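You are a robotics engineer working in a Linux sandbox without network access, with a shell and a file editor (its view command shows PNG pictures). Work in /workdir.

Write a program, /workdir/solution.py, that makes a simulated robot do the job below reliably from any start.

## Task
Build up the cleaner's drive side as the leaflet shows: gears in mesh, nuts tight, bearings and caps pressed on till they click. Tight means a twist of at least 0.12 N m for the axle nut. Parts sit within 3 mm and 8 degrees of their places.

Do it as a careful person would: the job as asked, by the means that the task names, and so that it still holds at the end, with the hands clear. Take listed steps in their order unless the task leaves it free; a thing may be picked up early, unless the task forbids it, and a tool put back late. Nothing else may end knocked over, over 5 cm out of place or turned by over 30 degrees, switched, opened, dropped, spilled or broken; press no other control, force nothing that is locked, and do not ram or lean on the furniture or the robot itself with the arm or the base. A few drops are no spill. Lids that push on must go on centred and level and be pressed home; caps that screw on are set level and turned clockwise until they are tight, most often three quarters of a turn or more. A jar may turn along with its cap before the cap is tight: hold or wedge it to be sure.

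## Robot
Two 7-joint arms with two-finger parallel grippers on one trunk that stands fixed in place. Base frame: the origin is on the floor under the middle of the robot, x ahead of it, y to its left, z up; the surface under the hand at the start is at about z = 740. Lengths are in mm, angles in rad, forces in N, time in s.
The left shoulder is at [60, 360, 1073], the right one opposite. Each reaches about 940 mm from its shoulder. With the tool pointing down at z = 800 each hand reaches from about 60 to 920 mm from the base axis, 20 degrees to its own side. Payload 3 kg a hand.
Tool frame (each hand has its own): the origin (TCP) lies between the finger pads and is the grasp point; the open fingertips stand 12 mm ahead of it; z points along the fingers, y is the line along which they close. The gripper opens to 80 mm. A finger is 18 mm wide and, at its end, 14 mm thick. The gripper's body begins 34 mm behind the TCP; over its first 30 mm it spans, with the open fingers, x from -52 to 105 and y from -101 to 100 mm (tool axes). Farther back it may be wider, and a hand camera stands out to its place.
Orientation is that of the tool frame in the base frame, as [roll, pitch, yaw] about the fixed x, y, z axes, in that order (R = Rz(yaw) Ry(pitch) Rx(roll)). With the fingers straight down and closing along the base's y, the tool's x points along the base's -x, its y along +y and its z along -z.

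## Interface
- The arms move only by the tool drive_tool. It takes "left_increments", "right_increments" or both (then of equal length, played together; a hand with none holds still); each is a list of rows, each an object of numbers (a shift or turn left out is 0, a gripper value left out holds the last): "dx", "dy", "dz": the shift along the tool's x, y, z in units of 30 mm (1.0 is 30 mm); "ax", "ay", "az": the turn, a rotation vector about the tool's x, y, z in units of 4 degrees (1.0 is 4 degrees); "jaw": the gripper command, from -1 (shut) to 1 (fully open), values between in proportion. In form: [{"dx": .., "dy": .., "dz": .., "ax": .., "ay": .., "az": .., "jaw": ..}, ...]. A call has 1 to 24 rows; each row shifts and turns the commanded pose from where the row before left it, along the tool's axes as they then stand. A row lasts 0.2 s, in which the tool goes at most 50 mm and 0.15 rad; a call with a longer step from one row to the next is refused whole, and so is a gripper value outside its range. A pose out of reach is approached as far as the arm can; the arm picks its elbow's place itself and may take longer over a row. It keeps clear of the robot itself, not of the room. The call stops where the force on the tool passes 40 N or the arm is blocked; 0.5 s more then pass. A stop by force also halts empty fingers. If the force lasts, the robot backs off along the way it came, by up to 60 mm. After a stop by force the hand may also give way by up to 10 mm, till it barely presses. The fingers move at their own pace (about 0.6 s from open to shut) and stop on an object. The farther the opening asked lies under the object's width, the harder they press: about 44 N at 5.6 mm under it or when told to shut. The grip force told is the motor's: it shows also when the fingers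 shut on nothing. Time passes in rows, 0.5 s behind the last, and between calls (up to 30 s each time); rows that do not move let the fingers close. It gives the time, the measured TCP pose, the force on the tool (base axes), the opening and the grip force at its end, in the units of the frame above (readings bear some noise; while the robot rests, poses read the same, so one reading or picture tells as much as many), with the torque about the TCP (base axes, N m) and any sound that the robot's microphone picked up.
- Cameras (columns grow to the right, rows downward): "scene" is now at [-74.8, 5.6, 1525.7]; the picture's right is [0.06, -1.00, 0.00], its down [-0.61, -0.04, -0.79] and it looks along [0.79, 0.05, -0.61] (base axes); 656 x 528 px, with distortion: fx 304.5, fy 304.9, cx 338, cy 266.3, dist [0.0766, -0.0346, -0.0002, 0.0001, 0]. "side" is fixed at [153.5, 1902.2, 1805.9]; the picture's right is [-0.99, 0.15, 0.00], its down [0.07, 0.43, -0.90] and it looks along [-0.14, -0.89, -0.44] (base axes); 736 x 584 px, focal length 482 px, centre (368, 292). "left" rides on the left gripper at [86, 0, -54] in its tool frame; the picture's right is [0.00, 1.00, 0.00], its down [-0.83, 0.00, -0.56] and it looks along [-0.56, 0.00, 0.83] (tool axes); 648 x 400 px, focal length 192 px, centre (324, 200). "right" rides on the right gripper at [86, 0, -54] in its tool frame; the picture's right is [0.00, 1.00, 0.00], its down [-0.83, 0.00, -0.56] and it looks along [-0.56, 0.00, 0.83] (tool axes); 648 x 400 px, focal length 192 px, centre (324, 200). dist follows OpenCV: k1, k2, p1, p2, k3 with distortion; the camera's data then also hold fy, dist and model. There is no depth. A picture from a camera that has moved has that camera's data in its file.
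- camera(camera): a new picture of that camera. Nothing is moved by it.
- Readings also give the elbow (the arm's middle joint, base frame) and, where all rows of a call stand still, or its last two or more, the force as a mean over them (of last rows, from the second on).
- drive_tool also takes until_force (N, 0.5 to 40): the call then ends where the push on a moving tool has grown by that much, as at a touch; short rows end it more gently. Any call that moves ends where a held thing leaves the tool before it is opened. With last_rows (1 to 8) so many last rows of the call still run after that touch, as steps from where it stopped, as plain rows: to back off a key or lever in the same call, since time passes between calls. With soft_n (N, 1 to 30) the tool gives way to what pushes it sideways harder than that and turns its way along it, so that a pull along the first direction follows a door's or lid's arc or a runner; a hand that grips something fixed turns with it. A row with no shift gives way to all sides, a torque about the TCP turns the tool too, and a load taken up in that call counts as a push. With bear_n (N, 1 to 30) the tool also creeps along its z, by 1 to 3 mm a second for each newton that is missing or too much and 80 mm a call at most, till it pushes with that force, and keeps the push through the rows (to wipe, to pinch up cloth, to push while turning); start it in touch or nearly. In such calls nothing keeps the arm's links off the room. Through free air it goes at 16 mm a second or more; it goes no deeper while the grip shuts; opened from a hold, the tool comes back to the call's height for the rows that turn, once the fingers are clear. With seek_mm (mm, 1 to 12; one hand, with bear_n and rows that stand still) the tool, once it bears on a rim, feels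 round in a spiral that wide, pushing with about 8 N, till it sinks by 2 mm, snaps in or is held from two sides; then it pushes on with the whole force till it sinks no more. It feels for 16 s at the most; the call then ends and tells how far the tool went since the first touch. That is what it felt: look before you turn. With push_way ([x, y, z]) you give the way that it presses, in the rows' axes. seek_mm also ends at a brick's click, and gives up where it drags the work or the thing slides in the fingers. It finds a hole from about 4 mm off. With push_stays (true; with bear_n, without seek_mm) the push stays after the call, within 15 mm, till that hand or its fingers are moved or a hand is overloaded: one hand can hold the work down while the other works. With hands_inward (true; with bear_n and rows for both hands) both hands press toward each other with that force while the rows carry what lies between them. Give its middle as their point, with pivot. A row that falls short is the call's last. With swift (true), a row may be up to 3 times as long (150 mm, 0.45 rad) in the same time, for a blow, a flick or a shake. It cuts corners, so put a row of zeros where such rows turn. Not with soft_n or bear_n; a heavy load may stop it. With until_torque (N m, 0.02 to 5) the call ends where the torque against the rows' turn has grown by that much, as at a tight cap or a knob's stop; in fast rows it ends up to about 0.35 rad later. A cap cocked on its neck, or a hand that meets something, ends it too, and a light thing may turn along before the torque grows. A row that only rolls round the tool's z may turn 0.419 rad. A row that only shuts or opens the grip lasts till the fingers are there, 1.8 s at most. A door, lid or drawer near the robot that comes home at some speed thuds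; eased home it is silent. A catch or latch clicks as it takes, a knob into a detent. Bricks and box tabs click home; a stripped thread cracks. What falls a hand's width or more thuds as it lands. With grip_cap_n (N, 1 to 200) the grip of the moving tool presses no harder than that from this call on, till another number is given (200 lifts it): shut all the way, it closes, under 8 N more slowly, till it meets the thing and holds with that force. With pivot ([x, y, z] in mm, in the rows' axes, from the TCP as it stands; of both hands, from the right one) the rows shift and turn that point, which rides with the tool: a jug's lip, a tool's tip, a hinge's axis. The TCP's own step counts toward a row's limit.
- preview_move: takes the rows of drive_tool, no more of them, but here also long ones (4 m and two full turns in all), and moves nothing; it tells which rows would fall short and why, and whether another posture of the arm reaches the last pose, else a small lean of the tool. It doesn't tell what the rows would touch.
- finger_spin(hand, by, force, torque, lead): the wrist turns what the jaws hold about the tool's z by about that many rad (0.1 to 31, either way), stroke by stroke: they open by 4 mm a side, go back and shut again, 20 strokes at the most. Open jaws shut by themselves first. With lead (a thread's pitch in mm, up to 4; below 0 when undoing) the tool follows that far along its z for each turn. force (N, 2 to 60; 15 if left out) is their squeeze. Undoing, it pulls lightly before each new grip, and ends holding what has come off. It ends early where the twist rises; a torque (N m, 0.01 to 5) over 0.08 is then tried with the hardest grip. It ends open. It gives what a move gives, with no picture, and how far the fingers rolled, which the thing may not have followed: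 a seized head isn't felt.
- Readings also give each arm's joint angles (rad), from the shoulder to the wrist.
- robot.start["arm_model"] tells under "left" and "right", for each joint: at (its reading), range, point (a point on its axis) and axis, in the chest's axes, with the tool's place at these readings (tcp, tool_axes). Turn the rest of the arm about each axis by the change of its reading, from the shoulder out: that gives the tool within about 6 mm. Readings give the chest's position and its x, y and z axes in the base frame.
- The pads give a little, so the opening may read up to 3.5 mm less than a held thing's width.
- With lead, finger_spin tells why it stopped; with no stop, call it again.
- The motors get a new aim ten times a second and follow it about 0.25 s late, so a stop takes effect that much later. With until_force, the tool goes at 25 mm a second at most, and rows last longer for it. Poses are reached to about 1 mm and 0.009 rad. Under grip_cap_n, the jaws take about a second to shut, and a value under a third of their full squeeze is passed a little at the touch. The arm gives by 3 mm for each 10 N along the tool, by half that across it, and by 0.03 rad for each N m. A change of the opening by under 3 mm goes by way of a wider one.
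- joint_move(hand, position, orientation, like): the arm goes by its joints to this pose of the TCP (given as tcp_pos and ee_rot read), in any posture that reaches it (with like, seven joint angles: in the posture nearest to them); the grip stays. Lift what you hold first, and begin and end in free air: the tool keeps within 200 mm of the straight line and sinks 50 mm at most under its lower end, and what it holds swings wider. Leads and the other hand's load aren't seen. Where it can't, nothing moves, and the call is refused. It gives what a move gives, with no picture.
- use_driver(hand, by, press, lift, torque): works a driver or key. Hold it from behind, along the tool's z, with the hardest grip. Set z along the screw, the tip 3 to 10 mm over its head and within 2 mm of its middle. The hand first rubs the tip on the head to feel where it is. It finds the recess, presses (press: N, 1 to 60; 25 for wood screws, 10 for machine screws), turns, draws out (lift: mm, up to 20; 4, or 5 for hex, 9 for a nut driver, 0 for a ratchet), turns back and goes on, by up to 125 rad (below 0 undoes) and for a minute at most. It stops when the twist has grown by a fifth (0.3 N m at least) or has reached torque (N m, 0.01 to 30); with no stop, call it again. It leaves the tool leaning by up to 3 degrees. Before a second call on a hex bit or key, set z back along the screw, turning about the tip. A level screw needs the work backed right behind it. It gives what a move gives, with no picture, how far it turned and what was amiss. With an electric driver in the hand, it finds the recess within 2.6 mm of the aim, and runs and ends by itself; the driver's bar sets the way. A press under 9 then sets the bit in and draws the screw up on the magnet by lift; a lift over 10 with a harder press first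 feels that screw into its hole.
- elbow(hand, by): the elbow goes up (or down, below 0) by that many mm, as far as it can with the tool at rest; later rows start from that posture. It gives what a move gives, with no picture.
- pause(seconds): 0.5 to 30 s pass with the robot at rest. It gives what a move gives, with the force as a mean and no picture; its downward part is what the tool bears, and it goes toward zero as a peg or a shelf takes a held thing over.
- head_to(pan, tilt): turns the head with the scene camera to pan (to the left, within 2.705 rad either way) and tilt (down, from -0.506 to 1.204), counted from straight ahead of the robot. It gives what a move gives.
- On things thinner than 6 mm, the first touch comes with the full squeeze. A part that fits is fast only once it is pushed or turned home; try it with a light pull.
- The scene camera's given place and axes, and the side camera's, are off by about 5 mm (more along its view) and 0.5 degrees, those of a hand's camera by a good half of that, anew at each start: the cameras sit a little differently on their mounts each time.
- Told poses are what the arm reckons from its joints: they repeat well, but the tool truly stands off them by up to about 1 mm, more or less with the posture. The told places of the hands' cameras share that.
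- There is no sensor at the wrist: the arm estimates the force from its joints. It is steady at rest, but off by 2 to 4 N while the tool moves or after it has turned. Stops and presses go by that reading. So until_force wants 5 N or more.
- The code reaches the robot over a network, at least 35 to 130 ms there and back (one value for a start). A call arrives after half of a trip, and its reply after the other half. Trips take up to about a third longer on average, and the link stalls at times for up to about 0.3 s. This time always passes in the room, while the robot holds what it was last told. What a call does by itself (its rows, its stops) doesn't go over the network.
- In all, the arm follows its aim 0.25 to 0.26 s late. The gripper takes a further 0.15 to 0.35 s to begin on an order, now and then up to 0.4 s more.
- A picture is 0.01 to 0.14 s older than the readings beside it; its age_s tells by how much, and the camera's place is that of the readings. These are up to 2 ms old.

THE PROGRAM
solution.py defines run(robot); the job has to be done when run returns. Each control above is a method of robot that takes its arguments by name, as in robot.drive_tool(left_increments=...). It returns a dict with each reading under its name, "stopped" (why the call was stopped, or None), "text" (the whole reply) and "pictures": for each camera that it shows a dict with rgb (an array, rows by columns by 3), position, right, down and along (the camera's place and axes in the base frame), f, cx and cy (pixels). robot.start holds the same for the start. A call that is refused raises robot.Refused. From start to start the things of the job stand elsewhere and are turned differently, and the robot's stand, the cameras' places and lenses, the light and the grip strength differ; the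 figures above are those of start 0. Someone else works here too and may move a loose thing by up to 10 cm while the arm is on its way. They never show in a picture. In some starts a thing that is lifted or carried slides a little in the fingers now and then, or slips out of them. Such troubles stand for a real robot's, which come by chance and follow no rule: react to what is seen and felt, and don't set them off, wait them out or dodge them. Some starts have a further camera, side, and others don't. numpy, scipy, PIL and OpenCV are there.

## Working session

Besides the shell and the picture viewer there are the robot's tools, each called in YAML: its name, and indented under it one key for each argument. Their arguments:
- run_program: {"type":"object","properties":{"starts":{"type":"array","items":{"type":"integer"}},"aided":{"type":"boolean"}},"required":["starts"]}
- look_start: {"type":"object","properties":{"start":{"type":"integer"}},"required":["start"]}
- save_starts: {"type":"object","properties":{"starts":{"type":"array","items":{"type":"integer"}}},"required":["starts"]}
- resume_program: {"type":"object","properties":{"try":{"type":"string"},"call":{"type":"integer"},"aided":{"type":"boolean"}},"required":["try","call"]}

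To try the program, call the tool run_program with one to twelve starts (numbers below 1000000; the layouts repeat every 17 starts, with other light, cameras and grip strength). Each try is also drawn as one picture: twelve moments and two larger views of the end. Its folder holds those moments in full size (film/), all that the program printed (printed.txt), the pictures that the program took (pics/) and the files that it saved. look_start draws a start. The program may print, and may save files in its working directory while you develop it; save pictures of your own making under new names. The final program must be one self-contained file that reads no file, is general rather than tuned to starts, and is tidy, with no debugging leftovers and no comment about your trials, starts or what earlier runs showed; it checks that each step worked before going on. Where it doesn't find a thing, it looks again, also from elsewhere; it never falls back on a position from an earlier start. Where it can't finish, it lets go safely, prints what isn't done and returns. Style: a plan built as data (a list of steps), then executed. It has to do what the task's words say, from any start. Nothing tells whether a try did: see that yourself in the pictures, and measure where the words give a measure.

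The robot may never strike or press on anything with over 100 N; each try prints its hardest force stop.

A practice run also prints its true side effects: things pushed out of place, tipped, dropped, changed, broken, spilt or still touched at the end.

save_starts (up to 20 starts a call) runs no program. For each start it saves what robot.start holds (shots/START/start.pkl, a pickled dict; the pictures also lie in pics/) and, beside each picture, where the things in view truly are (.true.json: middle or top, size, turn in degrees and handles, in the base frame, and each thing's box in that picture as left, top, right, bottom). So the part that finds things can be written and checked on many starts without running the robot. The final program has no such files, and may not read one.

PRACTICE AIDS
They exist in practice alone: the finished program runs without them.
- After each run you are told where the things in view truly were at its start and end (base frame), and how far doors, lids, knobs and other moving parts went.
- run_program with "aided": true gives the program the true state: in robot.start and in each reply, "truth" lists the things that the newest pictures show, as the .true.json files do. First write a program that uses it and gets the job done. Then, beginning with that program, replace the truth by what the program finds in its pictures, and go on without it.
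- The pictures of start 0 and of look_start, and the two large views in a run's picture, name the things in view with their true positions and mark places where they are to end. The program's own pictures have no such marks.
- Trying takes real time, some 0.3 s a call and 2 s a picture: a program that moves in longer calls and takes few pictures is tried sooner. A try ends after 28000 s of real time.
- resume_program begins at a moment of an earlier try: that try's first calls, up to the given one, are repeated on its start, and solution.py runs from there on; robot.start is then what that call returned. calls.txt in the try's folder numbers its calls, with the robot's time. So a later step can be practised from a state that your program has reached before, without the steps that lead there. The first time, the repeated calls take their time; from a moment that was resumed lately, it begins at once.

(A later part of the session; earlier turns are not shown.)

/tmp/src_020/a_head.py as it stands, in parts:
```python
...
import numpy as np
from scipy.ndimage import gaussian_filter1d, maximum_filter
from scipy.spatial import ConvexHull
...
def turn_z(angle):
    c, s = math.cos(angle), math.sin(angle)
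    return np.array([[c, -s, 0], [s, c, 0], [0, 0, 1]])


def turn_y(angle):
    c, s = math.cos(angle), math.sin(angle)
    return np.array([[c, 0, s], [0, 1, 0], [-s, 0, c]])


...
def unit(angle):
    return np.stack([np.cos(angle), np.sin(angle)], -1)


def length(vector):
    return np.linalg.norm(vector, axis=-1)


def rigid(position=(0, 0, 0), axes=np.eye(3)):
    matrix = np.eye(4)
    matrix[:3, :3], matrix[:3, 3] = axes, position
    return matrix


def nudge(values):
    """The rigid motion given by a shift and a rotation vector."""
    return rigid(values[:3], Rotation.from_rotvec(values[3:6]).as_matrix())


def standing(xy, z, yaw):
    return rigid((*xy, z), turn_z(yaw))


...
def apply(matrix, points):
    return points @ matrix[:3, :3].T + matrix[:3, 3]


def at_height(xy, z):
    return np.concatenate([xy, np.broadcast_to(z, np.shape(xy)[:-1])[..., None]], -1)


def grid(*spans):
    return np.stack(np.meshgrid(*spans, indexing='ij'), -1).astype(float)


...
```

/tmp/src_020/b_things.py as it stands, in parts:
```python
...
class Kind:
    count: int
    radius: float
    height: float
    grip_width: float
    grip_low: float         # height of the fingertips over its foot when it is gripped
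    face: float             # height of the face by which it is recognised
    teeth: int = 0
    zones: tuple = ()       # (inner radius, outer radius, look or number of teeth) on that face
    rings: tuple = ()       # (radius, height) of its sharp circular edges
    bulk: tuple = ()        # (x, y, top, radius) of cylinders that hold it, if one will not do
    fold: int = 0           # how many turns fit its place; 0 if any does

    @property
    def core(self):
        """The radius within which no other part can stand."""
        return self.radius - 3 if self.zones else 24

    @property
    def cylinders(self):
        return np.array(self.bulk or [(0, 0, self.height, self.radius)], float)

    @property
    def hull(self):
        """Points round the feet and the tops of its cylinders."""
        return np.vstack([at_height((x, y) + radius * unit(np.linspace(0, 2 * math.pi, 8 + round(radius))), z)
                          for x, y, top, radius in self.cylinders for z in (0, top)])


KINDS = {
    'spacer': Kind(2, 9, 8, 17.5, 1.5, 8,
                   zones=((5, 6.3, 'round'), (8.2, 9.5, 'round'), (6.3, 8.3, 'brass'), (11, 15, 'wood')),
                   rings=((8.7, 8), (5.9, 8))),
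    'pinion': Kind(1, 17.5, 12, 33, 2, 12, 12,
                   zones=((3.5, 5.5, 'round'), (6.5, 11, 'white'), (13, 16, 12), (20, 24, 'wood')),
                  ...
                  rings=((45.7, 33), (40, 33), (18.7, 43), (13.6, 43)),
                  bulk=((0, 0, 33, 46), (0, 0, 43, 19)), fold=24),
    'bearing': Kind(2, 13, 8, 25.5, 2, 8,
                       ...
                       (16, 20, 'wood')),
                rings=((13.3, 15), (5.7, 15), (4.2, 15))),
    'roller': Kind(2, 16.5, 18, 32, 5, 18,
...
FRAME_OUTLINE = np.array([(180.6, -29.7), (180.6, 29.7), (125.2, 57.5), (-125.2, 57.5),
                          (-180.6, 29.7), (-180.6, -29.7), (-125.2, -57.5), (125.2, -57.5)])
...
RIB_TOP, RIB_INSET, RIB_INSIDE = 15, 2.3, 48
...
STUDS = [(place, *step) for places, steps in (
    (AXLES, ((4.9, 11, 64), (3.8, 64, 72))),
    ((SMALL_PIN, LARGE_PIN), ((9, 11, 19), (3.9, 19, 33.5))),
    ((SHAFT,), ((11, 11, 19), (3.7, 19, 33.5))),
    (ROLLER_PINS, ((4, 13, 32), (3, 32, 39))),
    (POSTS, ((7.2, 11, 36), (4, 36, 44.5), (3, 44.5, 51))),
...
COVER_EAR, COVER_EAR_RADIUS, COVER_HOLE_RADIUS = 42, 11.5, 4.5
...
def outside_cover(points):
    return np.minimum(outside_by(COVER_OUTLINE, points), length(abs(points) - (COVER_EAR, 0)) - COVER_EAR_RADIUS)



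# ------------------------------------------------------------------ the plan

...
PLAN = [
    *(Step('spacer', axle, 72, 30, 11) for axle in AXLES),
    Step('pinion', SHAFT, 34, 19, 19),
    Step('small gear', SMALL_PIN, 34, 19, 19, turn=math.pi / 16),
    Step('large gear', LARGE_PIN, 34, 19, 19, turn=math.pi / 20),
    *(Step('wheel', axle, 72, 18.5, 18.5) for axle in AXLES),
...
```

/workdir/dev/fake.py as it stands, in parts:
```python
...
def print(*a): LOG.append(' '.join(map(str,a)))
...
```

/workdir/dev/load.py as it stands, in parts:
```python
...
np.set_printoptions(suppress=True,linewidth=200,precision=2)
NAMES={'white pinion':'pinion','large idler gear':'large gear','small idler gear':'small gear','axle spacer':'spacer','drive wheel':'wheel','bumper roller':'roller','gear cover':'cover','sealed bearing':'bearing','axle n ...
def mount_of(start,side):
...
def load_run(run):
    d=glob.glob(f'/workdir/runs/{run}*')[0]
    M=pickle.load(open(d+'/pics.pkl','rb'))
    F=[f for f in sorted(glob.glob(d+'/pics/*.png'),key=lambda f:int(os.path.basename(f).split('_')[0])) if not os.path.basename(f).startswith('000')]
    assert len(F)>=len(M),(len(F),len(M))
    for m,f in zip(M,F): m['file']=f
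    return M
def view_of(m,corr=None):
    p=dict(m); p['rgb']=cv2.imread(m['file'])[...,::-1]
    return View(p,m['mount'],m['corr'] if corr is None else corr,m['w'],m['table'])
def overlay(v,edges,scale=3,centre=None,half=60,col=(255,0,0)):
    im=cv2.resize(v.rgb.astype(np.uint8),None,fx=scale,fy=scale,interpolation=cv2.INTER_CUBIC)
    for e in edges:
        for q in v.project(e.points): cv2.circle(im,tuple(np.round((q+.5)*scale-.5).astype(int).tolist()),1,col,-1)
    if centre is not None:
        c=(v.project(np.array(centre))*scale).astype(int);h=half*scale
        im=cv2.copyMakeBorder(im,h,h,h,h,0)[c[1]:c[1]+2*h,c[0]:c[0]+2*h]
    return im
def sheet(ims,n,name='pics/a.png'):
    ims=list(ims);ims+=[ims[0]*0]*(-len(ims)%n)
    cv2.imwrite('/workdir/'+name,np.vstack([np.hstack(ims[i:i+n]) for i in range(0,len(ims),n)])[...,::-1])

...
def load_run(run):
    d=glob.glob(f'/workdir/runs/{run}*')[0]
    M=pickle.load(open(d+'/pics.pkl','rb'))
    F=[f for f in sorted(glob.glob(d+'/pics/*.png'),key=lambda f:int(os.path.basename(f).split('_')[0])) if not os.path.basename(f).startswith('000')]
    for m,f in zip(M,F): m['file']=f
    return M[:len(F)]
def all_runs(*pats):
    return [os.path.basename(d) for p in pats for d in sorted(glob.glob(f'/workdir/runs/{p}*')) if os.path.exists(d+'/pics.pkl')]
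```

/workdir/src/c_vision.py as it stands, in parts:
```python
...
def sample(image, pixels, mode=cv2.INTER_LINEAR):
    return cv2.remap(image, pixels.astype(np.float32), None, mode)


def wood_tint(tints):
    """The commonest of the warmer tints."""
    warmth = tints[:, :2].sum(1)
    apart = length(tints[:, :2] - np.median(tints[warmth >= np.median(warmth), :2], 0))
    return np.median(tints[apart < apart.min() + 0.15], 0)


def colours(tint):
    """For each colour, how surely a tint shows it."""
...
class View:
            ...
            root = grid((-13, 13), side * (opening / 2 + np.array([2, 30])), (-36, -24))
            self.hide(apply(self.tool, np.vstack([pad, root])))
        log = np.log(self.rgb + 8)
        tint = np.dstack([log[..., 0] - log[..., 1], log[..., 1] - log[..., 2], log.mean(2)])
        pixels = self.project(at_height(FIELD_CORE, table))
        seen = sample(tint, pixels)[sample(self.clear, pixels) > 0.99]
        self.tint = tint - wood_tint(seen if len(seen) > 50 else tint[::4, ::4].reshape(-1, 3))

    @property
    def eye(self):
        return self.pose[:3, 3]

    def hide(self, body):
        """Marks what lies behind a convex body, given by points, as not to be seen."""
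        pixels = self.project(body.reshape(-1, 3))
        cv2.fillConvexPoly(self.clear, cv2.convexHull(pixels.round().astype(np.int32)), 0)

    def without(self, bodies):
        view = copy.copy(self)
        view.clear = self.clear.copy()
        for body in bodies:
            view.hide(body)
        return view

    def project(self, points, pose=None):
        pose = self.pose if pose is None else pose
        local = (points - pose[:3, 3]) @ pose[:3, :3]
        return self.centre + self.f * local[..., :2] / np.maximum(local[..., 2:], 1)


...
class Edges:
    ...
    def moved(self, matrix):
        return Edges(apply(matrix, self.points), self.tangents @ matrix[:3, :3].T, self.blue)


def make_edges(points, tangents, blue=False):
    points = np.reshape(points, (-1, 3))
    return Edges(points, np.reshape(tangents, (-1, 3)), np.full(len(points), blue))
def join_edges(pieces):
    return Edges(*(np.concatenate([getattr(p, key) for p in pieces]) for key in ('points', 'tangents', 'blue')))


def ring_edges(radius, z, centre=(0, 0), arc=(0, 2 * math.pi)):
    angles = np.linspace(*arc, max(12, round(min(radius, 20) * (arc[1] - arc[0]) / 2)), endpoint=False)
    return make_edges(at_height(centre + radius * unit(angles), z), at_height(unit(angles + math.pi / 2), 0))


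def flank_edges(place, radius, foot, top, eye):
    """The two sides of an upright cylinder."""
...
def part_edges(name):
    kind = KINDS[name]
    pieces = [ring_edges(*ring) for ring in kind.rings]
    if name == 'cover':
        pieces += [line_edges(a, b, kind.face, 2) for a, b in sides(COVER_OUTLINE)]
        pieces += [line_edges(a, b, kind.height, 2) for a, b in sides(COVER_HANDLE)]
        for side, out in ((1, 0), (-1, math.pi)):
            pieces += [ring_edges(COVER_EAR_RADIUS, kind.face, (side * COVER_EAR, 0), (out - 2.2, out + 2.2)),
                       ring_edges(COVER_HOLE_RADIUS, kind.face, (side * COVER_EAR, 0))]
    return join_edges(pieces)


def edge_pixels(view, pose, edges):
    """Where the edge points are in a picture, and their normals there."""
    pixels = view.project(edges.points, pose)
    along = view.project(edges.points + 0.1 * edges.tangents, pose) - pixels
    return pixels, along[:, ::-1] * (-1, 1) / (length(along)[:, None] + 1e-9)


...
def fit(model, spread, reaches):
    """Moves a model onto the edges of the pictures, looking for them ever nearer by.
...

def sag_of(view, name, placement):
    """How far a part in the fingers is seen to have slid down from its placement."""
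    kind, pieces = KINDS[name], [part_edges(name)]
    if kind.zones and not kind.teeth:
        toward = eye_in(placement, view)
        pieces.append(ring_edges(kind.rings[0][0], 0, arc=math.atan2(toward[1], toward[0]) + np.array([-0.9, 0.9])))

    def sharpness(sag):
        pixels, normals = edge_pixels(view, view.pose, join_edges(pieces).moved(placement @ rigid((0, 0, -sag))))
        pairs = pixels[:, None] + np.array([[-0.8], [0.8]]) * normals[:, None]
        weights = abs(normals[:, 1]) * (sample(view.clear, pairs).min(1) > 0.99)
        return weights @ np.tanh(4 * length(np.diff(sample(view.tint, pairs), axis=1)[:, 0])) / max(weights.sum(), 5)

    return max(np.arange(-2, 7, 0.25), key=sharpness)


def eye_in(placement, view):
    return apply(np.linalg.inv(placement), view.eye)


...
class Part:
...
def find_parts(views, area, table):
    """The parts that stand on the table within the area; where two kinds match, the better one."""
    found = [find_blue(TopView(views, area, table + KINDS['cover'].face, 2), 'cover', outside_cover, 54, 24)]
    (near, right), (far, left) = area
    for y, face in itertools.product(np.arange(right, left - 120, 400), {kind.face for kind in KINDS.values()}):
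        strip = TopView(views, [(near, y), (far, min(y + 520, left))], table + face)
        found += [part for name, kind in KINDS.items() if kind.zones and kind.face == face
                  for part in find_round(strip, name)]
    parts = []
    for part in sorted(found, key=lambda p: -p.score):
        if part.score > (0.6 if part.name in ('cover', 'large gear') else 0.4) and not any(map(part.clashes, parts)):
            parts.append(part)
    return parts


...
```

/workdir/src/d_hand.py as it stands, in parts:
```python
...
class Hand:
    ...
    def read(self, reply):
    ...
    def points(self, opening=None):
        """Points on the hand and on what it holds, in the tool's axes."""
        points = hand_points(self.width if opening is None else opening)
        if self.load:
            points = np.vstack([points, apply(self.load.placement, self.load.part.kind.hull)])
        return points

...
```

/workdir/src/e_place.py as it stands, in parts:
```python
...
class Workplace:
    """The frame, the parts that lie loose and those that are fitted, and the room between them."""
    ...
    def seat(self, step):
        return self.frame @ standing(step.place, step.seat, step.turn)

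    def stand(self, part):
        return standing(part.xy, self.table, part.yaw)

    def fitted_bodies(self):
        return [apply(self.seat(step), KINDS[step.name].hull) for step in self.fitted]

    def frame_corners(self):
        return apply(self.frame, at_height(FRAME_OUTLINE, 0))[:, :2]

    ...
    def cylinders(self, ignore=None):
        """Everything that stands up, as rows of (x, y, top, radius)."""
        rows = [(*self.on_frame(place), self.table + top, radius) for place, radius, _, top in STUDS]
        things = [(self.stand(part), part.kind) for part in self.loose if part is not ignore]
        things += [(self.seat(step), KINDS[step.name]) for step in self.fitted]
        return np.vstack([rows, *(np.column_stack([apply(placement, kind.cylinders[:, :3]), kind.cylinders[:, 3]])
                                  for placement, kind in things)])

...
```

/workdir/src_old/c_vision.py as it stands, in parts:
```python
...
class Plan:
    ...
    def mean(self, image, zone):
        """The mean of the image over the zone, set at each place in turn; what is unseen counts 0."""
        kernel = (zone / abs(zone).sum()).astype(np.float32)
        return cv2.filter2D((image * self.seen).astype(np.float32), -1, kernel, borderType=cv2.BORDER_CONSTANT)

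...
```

View /workdir/pics/a.png

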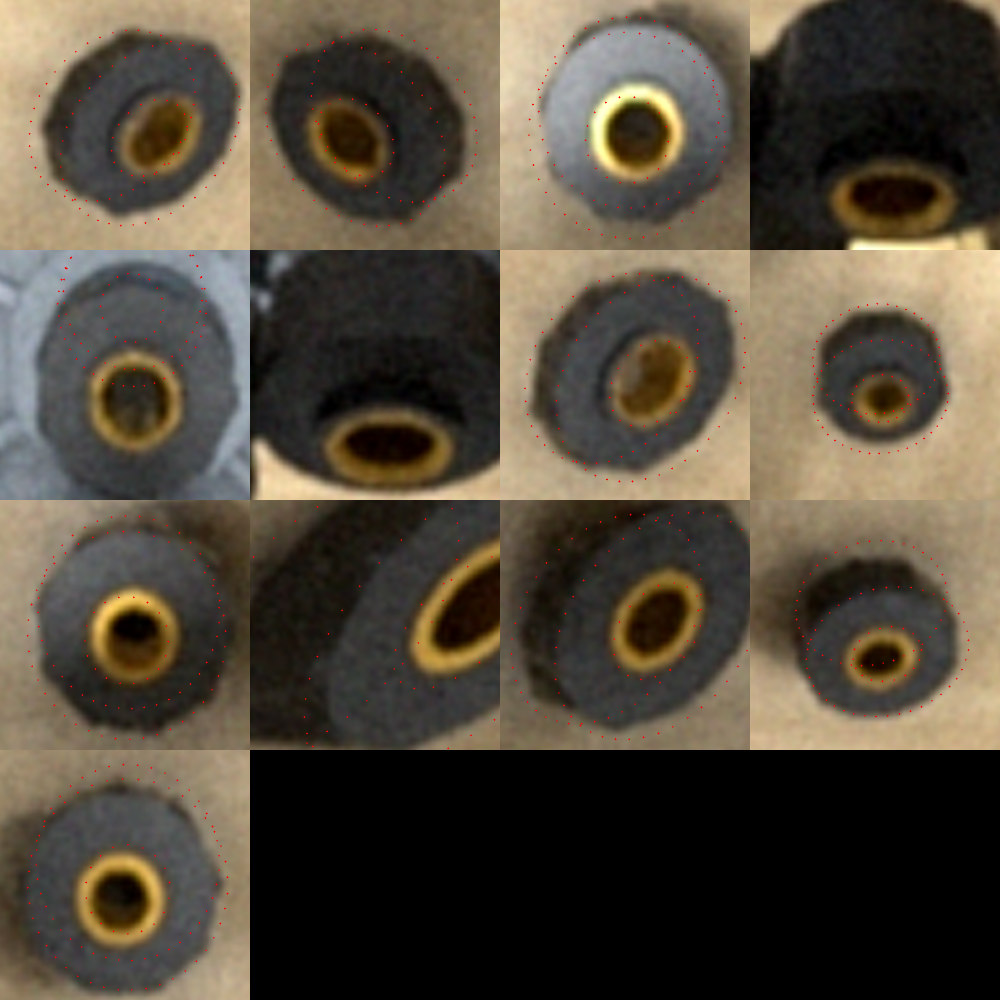

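```bash
cd /workdir && cp -r src src_022 && python3 - <<'E'
import re
p='src/b_things.py'; s=open(p).read()
s=s.replace('''    count: int
    radius: float
''','''    count: int
    colour: str
    radius: float
''')
s=s.replace('''    fold: int = 0           # how many turns fit its place; 0 if any does
''','''    fold: int = 0           # how many turns fit its place; 0 if any does
    stack: tuple = ()       # (radius, foot, top) of its true shape, if it has a right way up
''')
s=s.replace('''    @property
    def hull(self):
        """Points round the feet and the tops of its cylinders."""
        return np.vstack([at_height((x, y) + radius * unit(np.linspace(0, 2 * math.pi, 8 + round(radius))), z)
                          for x, y, top, radius in self.cylinders for z in (0, top)])
''','''    @property
    def hull(self):
        return np.vstack([rims((x, y), radius, 0, top) for x, y, top, radius in self.cylinders])

    @property
    def solids(self):
        """Its shape, as cylinders: (place, radius, foot, top)."""
        return ([((0, 0), *step) for step in self.stack]
                or [((x, y), radius - (2 if self.teeth else 0.5), 0, top) for x, y, top, radius in self.cylinders])

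    def holds(self, points, margin):
        """Which of the points, given in its own axes, lie in it or within the margin of it."""
        return np.any([(length(points[..., :2] - place) < radius + margin)
                       & (abs(points[..., 2] - (foot + top) / 2) < (top - foot) / 2 + margin)
                       for place, radius, foot, top in self.solids], 0)
''')
for n,c in (('spacer','brass'),('pinion','grey'),('small gear','green'),('large gear','brass'),('wheel','grey'),('bearing','grey'),('nut','grey'),('roller','grey'),('cover','blue'),('cap','red')):
    s=re.sub(r"('%s': Kind\(\d, )"%n,r"\1'%s', "%c,s)
s=s.replace("bulk=((0, 0, 33, 46), (0, 0, 43, 19)), fold=24),","bulk=((0, 0, 33, 46), (0, 0, 43, 19)), fold=24,\n                  stack=((30, 0, 12), (15, 12, 19), (45.7, 19, 33), (18.7, 33, 43))),")
s=s.replace("rings=((13.3, 15), (5.7, 15), (4.2, 15))),","rings=((13.3, 15), (5.7, 15), (4.2, 15), (5.7, 0), (4.2, 0)),\n                stack=((7, 0, 4.5), (13.3, 4.5, 15))),")
s=s.replace("""    'cap': Kind(4, 'red', 8.5, 12, 15.5, 2.5, 12, zones=((0, 7, 'red'), (7.4, 8.6, 'round'), (11, 16, 'wood')),
                rings=((8, 12),)),""","""    'cap': Kind(4, 'red', 8.5, 12, 15.5, 2.5, 12,
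                zones=((0, 7, 'red'), (7.4, 8.6, 'round'), (11, 16, 'wood')),
                rings=((8, 12), (3.3, 0)), stack=((8, 0, 12),)),""")
s=s.replace("- COVER_EAR_RADIUS)\n\n\n\n","- COVER_EAR_RADIUS)\n\n\n")
open(p,'w').write(s)

p='src/a_head.py'; s=open(p).read()
s=s.replace('''def grid(*spans):''','''def rims(place, radius, foot, top):
    """Points round the foot and the top of an upright cylinder."""
    return np.vstack([at_height(place + radius * unit(np.linspace(0, 2 * math.pi, 8 + round(radius))), z)
                      for z in (foot, top)])


def grid(*spans):''')
s=s.replace("import gaussian_filter1d, maximum_filter","import gaussian_filter, gaussian_filter1d, maximum_filter")
open(p,'w').write(s)

p='src/c_vision.py'; s=open(p).read()
s=s.replace('''    def hide(self, body):
        """Marks what lies behind a convex body, given by points, as not to be seen."""
        pixels = self.project(body.reshape(-1, 3))
        cv2.fillConvexPoly(self.clear, cv2.convexHull(pixels.round().astype(np.int32)), 0)
''','''    def hide(self, body):
        """Marks what lies behind a convex body, given by points, as not to be seen."""
        paint(self.clear, self.project(body.reshape(-1, 3)), 0)
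''')
s=s.replace('''def wood_tint(tints):''','''def paint(image, pixels, value):
    cv2.fillConvexPoly(image, cv2.convexHull(pixels.round().astype(np.int32)), float(value))


def wood_tint(tints):''')
s=s.replace('''        return Edges(apply(matrix, self.points), self.tangents @ matrix[:3, :3].T, self.blue)
''','''        return Edges(apply(matrix, self.points), self.tangents @ matrix[:3, :3].T, self.blue)

    def only(self, which):
        return Edges(self.points[which], self.tangents[which], self.blue[which])
''')
s=s.replace("pieces = [ring_edges(*ring) for ring in kind.rings]","pieces = [ring_edges(radius, z) for radius, z in kind.rings if z > 0]")
s=s.replace('''def sag_of(view, name, placement):''','''def contrasts(view, edges):
    """For each edge point: how clearly the picture has an edge there, whether it is seen, and its normal."""
    pixels, normals = edge_pixels(view, view.pose, edges)
    pairs = pixels[:, None] + np.array([[-0.8], [0.8]]) * normals[:, None]
    steps = length(np.diff(sample(view.tint, pairs), axis=1)[:, 0])
    return np.tanh(4 * steps), sample(view.clear, pairs).min(1) > 0.99, normals


def sag_of(view, name, placement):''')
s=s.replace('''        pixels, normals = edge_pixels(view, view.pose, join_edges(pieces).moved(placement @ rigid((0, 0, -sag))))
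        pairs = pixels[:, None] + np.array([[-0.8], [0.8]]) * normals[:, None]
        weights = abs(normals[:, 1]) * (sample(view.clear, pairs).min(1) > 0.99)
        return weights @ np.tanh(4 * length(np.diff(sample(view.tint, pairs), axis=1)[:, 0])) / max(weights.sum(), 5)
''','''        contrast, seen, normals = contrasts(view, join_edges(pieces).moved(placement @ rigid((0, 0, -sag))))
        weights = abs(normals[:, 1]) * seen
        return weights @ contrast / max(weights.sum(), 5)
''')
s+='''
# ------------------------------------------------------------------ finding what has fallen

PATCH = 48                  # half the side of the patch in which a silhouette is matched, in its pixels


def signs_of(view, colour, known):
    """For each pixel: up to 1 where it shows the colour unexplained, and below 0 where it doesn't show it.

    known lists the things that are known to be there, lowest first, as (points, colours).
    """
    unexplained = np.ones_like(view.clear)
    for body, own in known:
        paint(unexplained, view.project(body), colour not in own)
    shows = colours(view.tint)[colour]
    return (view.clear * (shows * cv2.erode(unexplained, np.ones((5, 5))) - 0.6 * (1 - shows))).astype(np.float32)


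def find_blobs(views, signs, area, table, kind):
    """The points over the area where most views show signs of the part, the clearest first."""
    step = max(3, kind.radius / 5)
    cells = grid(*(np.arange(low, high, step) for low, high in np.transpose(area)), table + np.arange(4, 80, step))
    votes, counts = np.zeros((2, *cells.shape[:3]))
    for view, image in zip(views, signs):
        pixels = view.project(cells.reshape(len(cells), -1, 3))
        votes += sample(image, pixels).reshape(votes.shape)
        counts += sample(view.clear, pixels).reshape(votes.shape)
    near, wide = (gaussian_filter(votes / counts.clip(2), (size, size, 1), mode='nearest')
                  for size in np.array([0.45, 1.5]) * kind.radius / step)
    score = near - wide
    peaks = (score == maximum_filter(score, (7, 7, 99))) & (score > 0.12)
    print('  blobs', [(*(c - (0, 0, table)).round().tolist(), round(float(v), 2)) for c, v in zip(cells[peaks][np.argsort(-score[peaks])][:5], np.sort(score[peaks])[::-1])]) #D
    return cells[peaks][np.argsort(-score[peaks])]


def postures(name):
    """Orientations of a part, some 15 degrees apart."""
    most, yaws = (2, np.arange(12) * math.pi / 12) if name == 'cover' else (12 if KINDS[name].stack else 6, [0])
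    return [turn_z(way) @ turn_y(tilt) @ turn_z(yaw - way) for tilt in np.arange(most + 1) * math.pi / 12
            for way in np.linspace(0, 2 * math.pi, max(1, round(24 * math.sin(tilt))), endpoint=False) for yaw in yaws]


def match_silhouette(views, signs, name, middle, reach):
    """For each posture, the placement near the middle that the signs fill best; as (fill, placement), best first."""
    kind = KINDS[name]
    bodies = [rims(*solid) - (0, 0, kind.height / 2) for solid in kind.solids]
    middles = middle + reach * grid(*[np.linspace(-1, 1, 17)] * 3).reshape(289, 17, 3)
    patches = []
    for view, image in zip(views, signs):
        centre = view.project(middle)
        zoom = PATCH / abs(view.project(middle + (kind.radius + reach) * np.vstack([np.eye(3), -np.eye(3)])) - centre).max()
        pixels = centre + grid(*[np.arange(-PATCH, PATCH + 1)] * 2)[..., ::-1] / zoom
        patches.append((view, centre - PATCH / zoom, zoom, sample(cv2.GaussianBlur(image, (0, 0), 0.5 / zoom), pixels)))
    matches = []
    for axes in postures(name):
        total, area = 0, 0
        for view, corner, zoom, patch in patches:
            mask = np.zeros_like(patch)
            for body in bodies:
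                paint(mask, (view.project(middle + body @ axes.T) - corner) * zoom, 1)
            total += sample(cv2.filter2D(patch, -1, mask, borderType=cv2.BORDER_CONSTANT),
                            (view.project(middles) - corner) * zoom)
            area += mask.sum()
        best = middles.reshape(-1, 3)[total.argmax()]
        matches.append((total.max(), total.max() / max(area, 1), rigid(best - axes[:, 2] * kind.height / 2, axes)))
    return [match[1:] for match in sorted(matches, key=lambda match: -match[0])]


def visible_edges(name, eye):
    """The edges of a part that are seen from a point, all in the part's own axes."""
    kind = KINDS[name]
    if name == 'cover':
        return part_edges(name)
    rings = {*kind.rings, *((radius, 0) for radius, _ in kind.rings if not kind.stack),
             *((radius, z) for radius, *ends in kind.stack for z in ends)}
    edges = join_edges([*(ring_edges(*ring) for ring in sorted(rings)),
                        *(flank_edges(np.array(place), *step, eye) for place, *step in kind.solids if not kind.teeth)])
    rays = (eye - edges.points) / length(eye - edges.points)[:, None]
    return edges.only(~kind.holds(edges.points[:, None] + np.geomspace(1, 90, 24)[:, None] * rays[:, None], -0.6).any(1))


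def fit_fallen(views, name, placement):
    """Fits a part in any posture to the edges; returns how strongly they bear it out, and its placement."""
    for reaches in ((5, 3.5), (2.5, 2)):
        shapes = [visible_edges(name, eye_in(placement, view)) for view in views]
        values, agree = fit(lambda v: [(view, view.pose, shape.moved(placement @ nudge(v)))
                                       for view, shape in zip(views, shapes)], (2, 2, 2, 0.1, 0.1, 0.1), reaches)
        placement = placement @ nudge(values)
    marks = [contrasts(view, shape.moved(placement)) for view, shape in zip(views, shapes)]
    return sum(np.sum((contrast - 0.4) * seen) for contrast, seen, _ in marks), agree, placement


def find_fallen(views, known, name, area, table):
    """The placement of a part that lies in the area in any way, if one is there besides the known things."""
    kind = KINDS[name]
    signs = [signs_of(view, kind.colour, known) for view in views]
    for middle in find_blobs(views, signs, area, table, kind)[:3]:
        for reach in (12 + kind.radius / 3, 4 + kind.radius / 10):
            matches = match_silhouette(views, signs, name, middle, reach)
            fill, best = matches[0]
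            middle = apply(best, np.array([0, 0, kind.height / 2]))
        flipped = [placement for _, placement in matches if kind.stack and placement[:3, 2] @ best[:3, 2] < 0]
        fits = [fit_fallen(views, name, placement) for placement in [best, *flipped[:1]]]
        print('  fallen', name, middle - (0, 0, table), best[:3, 2], 'fill', round(float(fill), 2), [(round(float(s)), round(float(a), 2), apply(p, np.array([0, 0, kind.height / 2 - 0])).round(1).tolist(), p[:3, 2].round(2).tolist()) for s, a, p in fits]) #D
        _, agree, placement = max(fits, key=lambda result: result[0])
        if fill > 0.2 and agree > 0.4:
            return placement
    return None

'''
open(p,'w').write(s)

p='src/e_place.py'; s=open(p).read()
s=s.replace('''    def frame_corners(self):''','''    def coloured_bodies(self):
        """All that is known to be there, lowest first, as (points, colours)."""
        bodies = [(apply(self.frame, np.vstack([at_height(FRAME_OUTLINE, z) for z in (0, RIB_TOP - 2)])), ['blue'])]
        bodies += [(apply(self.frame, rims(*stud)), ['blue', 'grey']) for stud in STUDS]
        bodies += [(apply(placement, rims(*solid)), [kind.colour])
                   for placement, kind in self.parts() for solid in kind.solids]
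        return sorted(bodies, key=lambda body: body[0][:, 2].max())

    def frame_corners(self):''')
s=s.replace('''    def fitted_bodies(self):''','''    def parts(self, ignore=None):
        """The loose parts and the fitted ones, as (placement, kind)."""
        return ([(self.stand(part), part.kind) for part in self.loose if part is not ignore]
                + [(self.seat(step), KINDS[step.name]) for step in self.fitted])

    def fitted_bodies(self):''')
s=s.replace('''        things = [(self.stand(part), part.kind) for part in self.loose if part is not ignore]
        things += [(self.seat(step), KINDS[step.name]) for step in self.fitted]
''','')
s=s.replace("for placement, kind in things)])","for placement, kind in self.parts(ignore))])")
open(p,'w').write(s)
E
cat > dev/t2.py <<'E'
# find_fallen on the injected drops of earlier runs
exec(open('/workdir/dev/load.py').read())
def place_of(m):
    P=Workplace(); P.table=m['table']; P.frame=m['frame']; P.loose=[Part(*p) for p in m['loose']]; P.fitted=[PLAN[i] for i in m['fitted']]; return P
ims=[]
for run in all_runs('022'):
    M=load_run(run); I=[i for i,m in enumerate(M) if m['who']=='look_at<drop' and not m['load']]
    names=[l.split(' [')[0][6:] for l in open(f'/workdir/runs/{run}/log.txt') if l.startswith('TRUTH')]
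    for k,name in zip(range(0,len(I),4),names):
        ms=[M[i] for i in I[k:k+4]]; V=[view_of(m) for m in ms]; P=place_of(ms[0])
        c=np.mean([v.eye[:2] for v in V],0); t0=time.time()
        print('==',run,name,[(t['centre'],t['tilt']) for t in ms[0]['truth'] or [] if NAMES.get(t['name'])==name and length(t['centre'][:2]-c)<130])
        pl=find_fallen(V,P.coloured_bodies(),name,c+np.array([(-120,-120),(120,120)]),P.table)
        print('  t',round(time.time()-t0,1),pl is not None)
        if pl is not None:
            for v in (V[0],V[2]):
                try: ims.append(cv2.resize(overlay(v,[visible_edges(name,eye_in(pl,v)).moved(pl)],5,pl[:3,3],int(KINDS[name].radius*1.5+12)),(160,160),interpolation=cv2.INTER_AREA))
                except Exception: ims.append(np.zeros((160,160,3),np.uint8))
sheet(ims,8)
E
python3 dev/t2.py 2>&1 | cut -c1-260
```

```text
== 022_start218 spacer [([723.0, -358.0, 744.0], 0)]
  blobs [(720.0, -362.0, 4.0, 0.78), (723.0, -350.0, 22.0, 0.75), (654.0, -203.0, 79.0, 0.18), (609.0, -248.0, 79.0, 0.18), (609.0, -179.0, 76.0, 0.15)]
  fallen spacer [ 721.1  -357.16    5.91] [ 0.13 -0.22  0.97] fill 0.72 [(117, 0.78, [721.2, -357.7, 744.4], [0.03, 0.07, 1.0])]
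  t 1.3 True
== 022_start218 spacer [([701.0, 309.0, 744.0], 0)]
  blobs [(702.0, 304.0, 7.0, 0.57), (633.0, 154.0, 22.0, 0.38), (594.0, 331.0, 79.0, 0.32), (591.0, 286.0, 73.0, 0.26), (597.0, 310.0, 79.0, 0.25)]
  fallen spacer [701.12 308.15   8.3 ] [0.13 0.22 0.97] fill 0.56 [(155, 0.87, [701.0, 308.8, 744.6], [0.01, -0.03, 1.0])]
  t 1.2 True
== 022_start218 pinion [([764.0, -37.0, 759.0], 172)]
  blobs [(762.0, -37.0, 18.0, 1.04), (678.0, 12.0, 18.0, 0.33), (678.0, -23.0, 14.0, 0.3), (682.0, -149.0, 53.0, 0.24), (871.0, -103.0, 78.0, 0.24)]
  fallen pinion [763.   -37.54  19.44] [-0.43  0.25  0.87] fill 0.95 [(67, 0.84, [763.0, -37.1, 760.7], [-0.16, 0.06, 0.99])]
  t 1.2 True
== 022_start219 nut [([765.0, -295.0, 750.0], 28)]
  blobs [(767.0, -291.0, 16.0, 0.73), (884.0, -315.0, 79.0, 0.46), (905.0, -252.0, 79.0, 0.38), (713.0, -324.0, 43.0, 0.36), (746.0, -108.0, 40.0, 0.33)]
  fallen nut [ 765.37 -292.7    11.04] [-0.19 -0.84  0.5 ] fill 0.5 [(142, 0.45, [766.3, -292.3, 752.4], [-0.15, -0.87, 0.47]), (114, 0.42, [764.6, -297.4, 746.1], [0.02, 0.78, -0.63])]
  t 2.2 True
== 022_start220 cap [([830.0, -308.0, 746.0], 0)]
  blobs [(807.0, -349.0, 4.0, 1.11), (828.0, -307.0, 7.0, 0.42), (888.0, -370.0, 79.0, 0.18), (801.0, -310.0, 79.0, 0.17), (876.0, -184.0, 79.0, 0.16)]
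  fallen cap [ 806.   -348.62    5.85] [ 0.  0. -1.] fill 0.85 [(73, 0.69, [806.3, -349.7, 744.7], [0.02, -0.01, -1.0]), (80, 0.8, [806.3, -349.8, 744.3], [-0.02, -0.0, 1.0])]
  t 2.1 True
== 022_start220 cap []
  blobs [(727.0, 201.0, 52.0, 1.1), (610.0, 231.0, 7.0, 0.41), (754.0, 75.0, 70.0, 0.12), (664.0, 312.0, 73.0, 0.12)]
  fallen cap [726.99 201.87  51.39] [-0.07 -0.96 -0.26] fill 0.83 [(95, 0.72, [727.4, 202.1, 788.9], [-0.11, -0.99, -0.11]), (98, 0.63, [727.3, 200.5, 790.3], [0.12, 0.98, -0.13])]
  t 2.1 True
== 022_start225 nut [([793.0, -298.0, 747.0], 180)]
  blobs [(793.0, -295.0, 4.0, 0.66), (739.0, -100.0, 25.0, 0.48), (895.0, -247.0, 79.0, 0.43), (703.0, -316.0, 40.0, 0.36), (895.0, -148.0, 79.0, 0.33)]
  fallen nut [ 794.4  -301.15    9.58] [-0.25  0.43 -0.87] fill 0.24 [(127, 0.49, [795.3, -302.2, 749.0], [-0.21, 0.42, -0.88]), (152, 0.8, [793.7, -299.3, 744.1], [0.06, -0.09, 0.99])]
  t 2.1 True
== 022_start225 nut [([727.0, -205.0, 812.0], 0), ([804.0, -286.0, 747.0], 180)]
  blobs [(805.0, -281.0, 4.0, 0.67), (892.0, -245.0, 79.0, 0.41), (739.0, -113.0, 31.0, 0.39), (736.0, -95.0, 13.0, 0.38), (703.0, -314.0, 43.0, 0.36)]
  fallen nut [ 806.05 -287.6    10.31] [-0.43  0.25 -0.87] fill 0.28 [(125, 0.5, [806.5, -287.6, 750.9], [-0.4, 0.34, -0.85]), (131, 0.65, [804.3, -285.7, 745.2], [0.12, -0.16, 0.98])]
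  t 2.1 True
== 022_start229 wheel [([767.0, -126.0, 770.0], 17)]
  blobs [(763.0, -124.0, 32.0, 1.08), (883.0, -152.0, 78.0, 0.23), (726.0, 51.0, 41.0, 0.22), (883.0, -78.0, 78.0, 0.2)]
  fallen wheel [ 766.61 -123.92   31.6 ] [ 0.13 -0.22  0.97] fill 0.82 [(268, 0.73, [766.1, -124.2, 768.7], [0.25, -0.15, 0.96]), (-21, 0.43, [767.5, -123.9, 773.5], [-0.33, 0.02, -0.94])]
  t 2.2 True
```

View /workdir/pics/a.png

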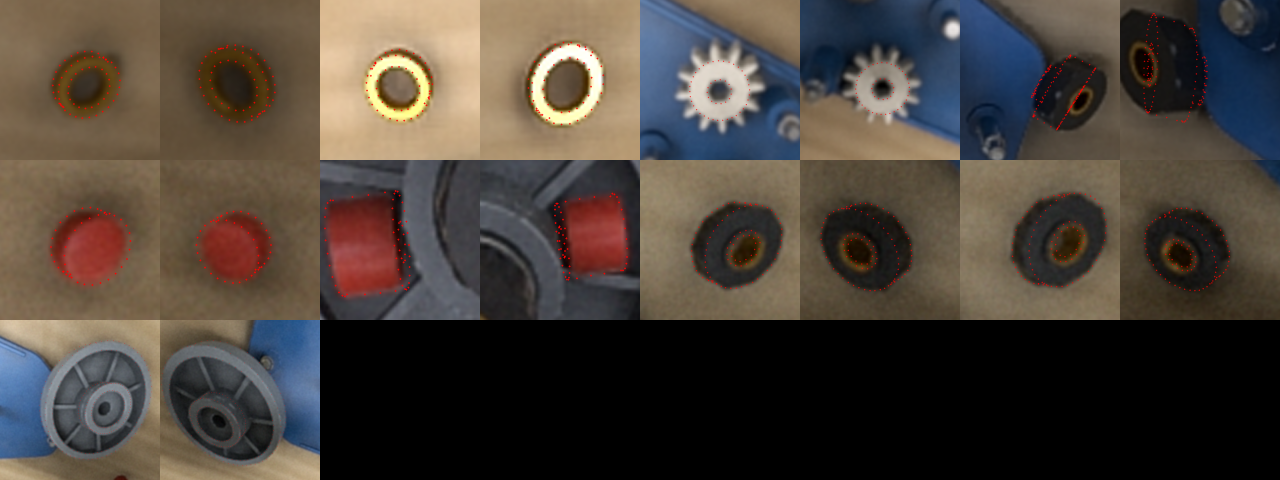

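```bash
cd /workdir && cat > dev/t3.py <<'E'
# tint of grey parts, seen from the side and above, over runs
exec(open('/workdir/dev/load.py').read())
for run in all_runs('020','022'):
    M=load_run(run); out={}
    for m in M:
        if m['who']!='look_at<examine' or not m['loose']: continue
        v=None
        for n,xy,yaw,sc in m['loose']:
            if n in('nut','wheel','bearing','roller','pinion') and len(out.get(n,[]))<6:
                v=v or view_of(m); k=KINDS[n]
                if 40<length(v.eye[:2]-xy)<170:
                    mask=np.zeros_like(v.clear)
                    for s in k.solids: paint(mask,v.project(apply(standing(xy,m['table'],0),rims(*s))),1)
                    mask=cv2.erode(mask*v.clear,np.ones((5,5)))>0
                    if mask.sum()>60: out.setdefault(n,[]).append(v.tint[mask])
    print(run[4:],' | '.join(f"{n} {np.median(t[:,:2],0)} L{np.percentile(t[:,2],[15,50,85]).round(1)}" for n in('nut','wheel','bearing') if n in out for t in [np.vstack(out[n])]))
E
python3 dev/t3.py
```

```text
Traceback (most recent call last):
  File "/workdir/dev/t3.py", line 6, in <module>
    if m['who']!='look_at<examine' or not m['loose']: continue
                                          ~^^^^^^^^^
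KeyError: 'loose'
```

```bash
cd /workdir && sed -i "s/or not m\['loose'\]: continue/or not m.get('loose'): continue/; s/all_runs('020','022')/all_runs('021','022')/" dev/t3.py && python3 dev/t3.py
```

```text
start200 
start201 
start202 
start203 
start204 nut [-0.06 -0.15] L[-1.4 -1.1 -1. ] | bearing [-0.15 -0.26] L[-0.9 -0.6  0.4]
start208 nut [-0.04 -0.1 ] L[-1.5 -1.1 -1.1]
start209 
start212 
start218 nut [-0.1 -0.2] L[-1.3 -0.7 -0. ] | wheel [-0.18 -0.29] L[-1.1 -0.5 -0. ] | bearing [-0.13 -0.24] L[-0.8 -0.6 -0.2]
start219 nut [-0.05 -0.1 ] L[-1.6 -1.  -0.7] | wheel [-0.18 -0.28] L[-0.6 -0.2 -0.1]
start220 nut [-0.08 -0.18] L[-1.3 -0.8 -0.6] | wheel [-0.18 -0.28] L[-1.1 -0.5 -0.1] | bearing [-0.14 -0.24] L[-1.  -0.5  0.1]
start225 nut [-0.05 -0.13] L[-1.5 -1.1 -0.9] | wheel [-0.17 -0.28] L[-1.3 -0.6 -0.2] | bearing [-0.14 -0.27] L[-0.9 -0.7 -0.2]
start226 nut [-0.1  -0.19] L[-1.5 -1.  -0.3] | wheel [-0.19 -0.3 ] L[-1.2 -0.6 -0.2] | bearing [-0.15 -0.26] L[-0.9 -0.6 -0.3]
start229 nut [-0.11 -0.21] L[-1.3 -0.6 -0.5] | wheel [-0.17 -0.28] L[-1.2 -0.3  0.1] | bearing [-0.15 -0.23] L[-1.  -0.6 -0.2]
```

```bash
cd /workdir && tail -12 runs/022_start226/log.txt | sed -E 's/ +/ /g; s/([0-9]\.[0-9])[0-9]+/\1/g' | cut -c1-250; cat runs/022_start226/printed.txt | tail -5 | cut -c1-300; tail -3 runs/022_start226/calls.txt; grep -n "^==" runs/022_start226/log.txt | tail -16
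```

```text
 l 1416.3 [480.7 430.4 280.5] [0. 0.] q [ 0.6 -0.4 -0.7 2.5 -0.3 0.9 0.1] f [-0.5, -0.3, 0.3] w 80.0 
 l 1418.4 [480.8 430.8 280.6] [0. 0.] q [-0.2 -0.3 -0. 2.5 -0. 0.9 -0.2] f [-1.0, 0.6, 1.7] w 80.0 {'hand': 'left', 'position': [480.7, 430.4, 1020.4], 'orientation': [3.1, 0.0, 3.1], 'like': [-0.1, 0.3, 0.0, 2.0, 0.0, 0.9, -0.1]} 
 l 1423.2 [714.1 -53.3 123.1] [-0. 0.] q [ 0.4 1. 0.2 1.1 -0.2 1.1 0.6] f [-0.7, 2.9, 1.6] w 80.0 
 pic 149 look_at<examine
 seen [('cap', 732.0, -160.0, 0.8), ('wheel', 664.0, -53.0, 0.5)]
 pinned wheel [664.7 -53.1] [ 0.7 -0.1] 0.4
 pattern 8 -3.2 0.0
 pick wheel left [664.7 -53.1] -3.2 cost 0.3
 l 1426.3 [664.9 -53.2 61.2] [6.8 0. ] q [ 0.5 0.9 0.2 1.4 -0.2 0.9 0.8] f [0.7, 0.0, 1.0] w 49.0 
 l 1427.7 [664.3 -55.5 51.0] [6.8 0. ] q [ 0.5 0.9 0.2 1.4 -0.2 0.8 0.8] f [-3.4, -1.4, 7.2] w 49.4 {'until_force': 10} 
the fingers met something on their way to the wheel: trying again
Not done: wheel at (-90.9, 0)
Not done: wheel at (-90.9, 0)
636 1423.3 s camera
637 1426.3 s drive_tool
638 1427.7 s drive_tool
237:== 6 do pinion at (5, 0) t 385.4
286:== 7 do small gear at (40.45, 0) t 442.4
319:== 8 do large gear at (-35.45, 0) t 475.8
366:== 9 do wheel at (90.9, 0) t 532.2
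406:== 10 do wheel at (90.9, 0) t 592.2
447:== 11 do wheel at (90.9, 0) t 664.0
479:== 12 do wheel at (-90.9, 0) t 706.6
546:== 13 do wheel at (-90.9, 0) t 808.9
585:== 14 do wheel at (-90.9, 0) t 898.3
618:== 15 do wheel at (-90.9, 0) t 949.9
657:== 16 do wheel at (-90.9, 0) t 1024.0
694:== 17 do wheel at (-90.9, 0) t 1098.9
735:== 18 do wheel at (-90.9, 0) t 1177.6
774:== 19 do wheel at (-90.9, 0) t 1252.8
815:== 20 do wheel at (-90.9, 0) t 1327.2
852:== 21 do wheel at (-90.9, 0) t 1400.8
```

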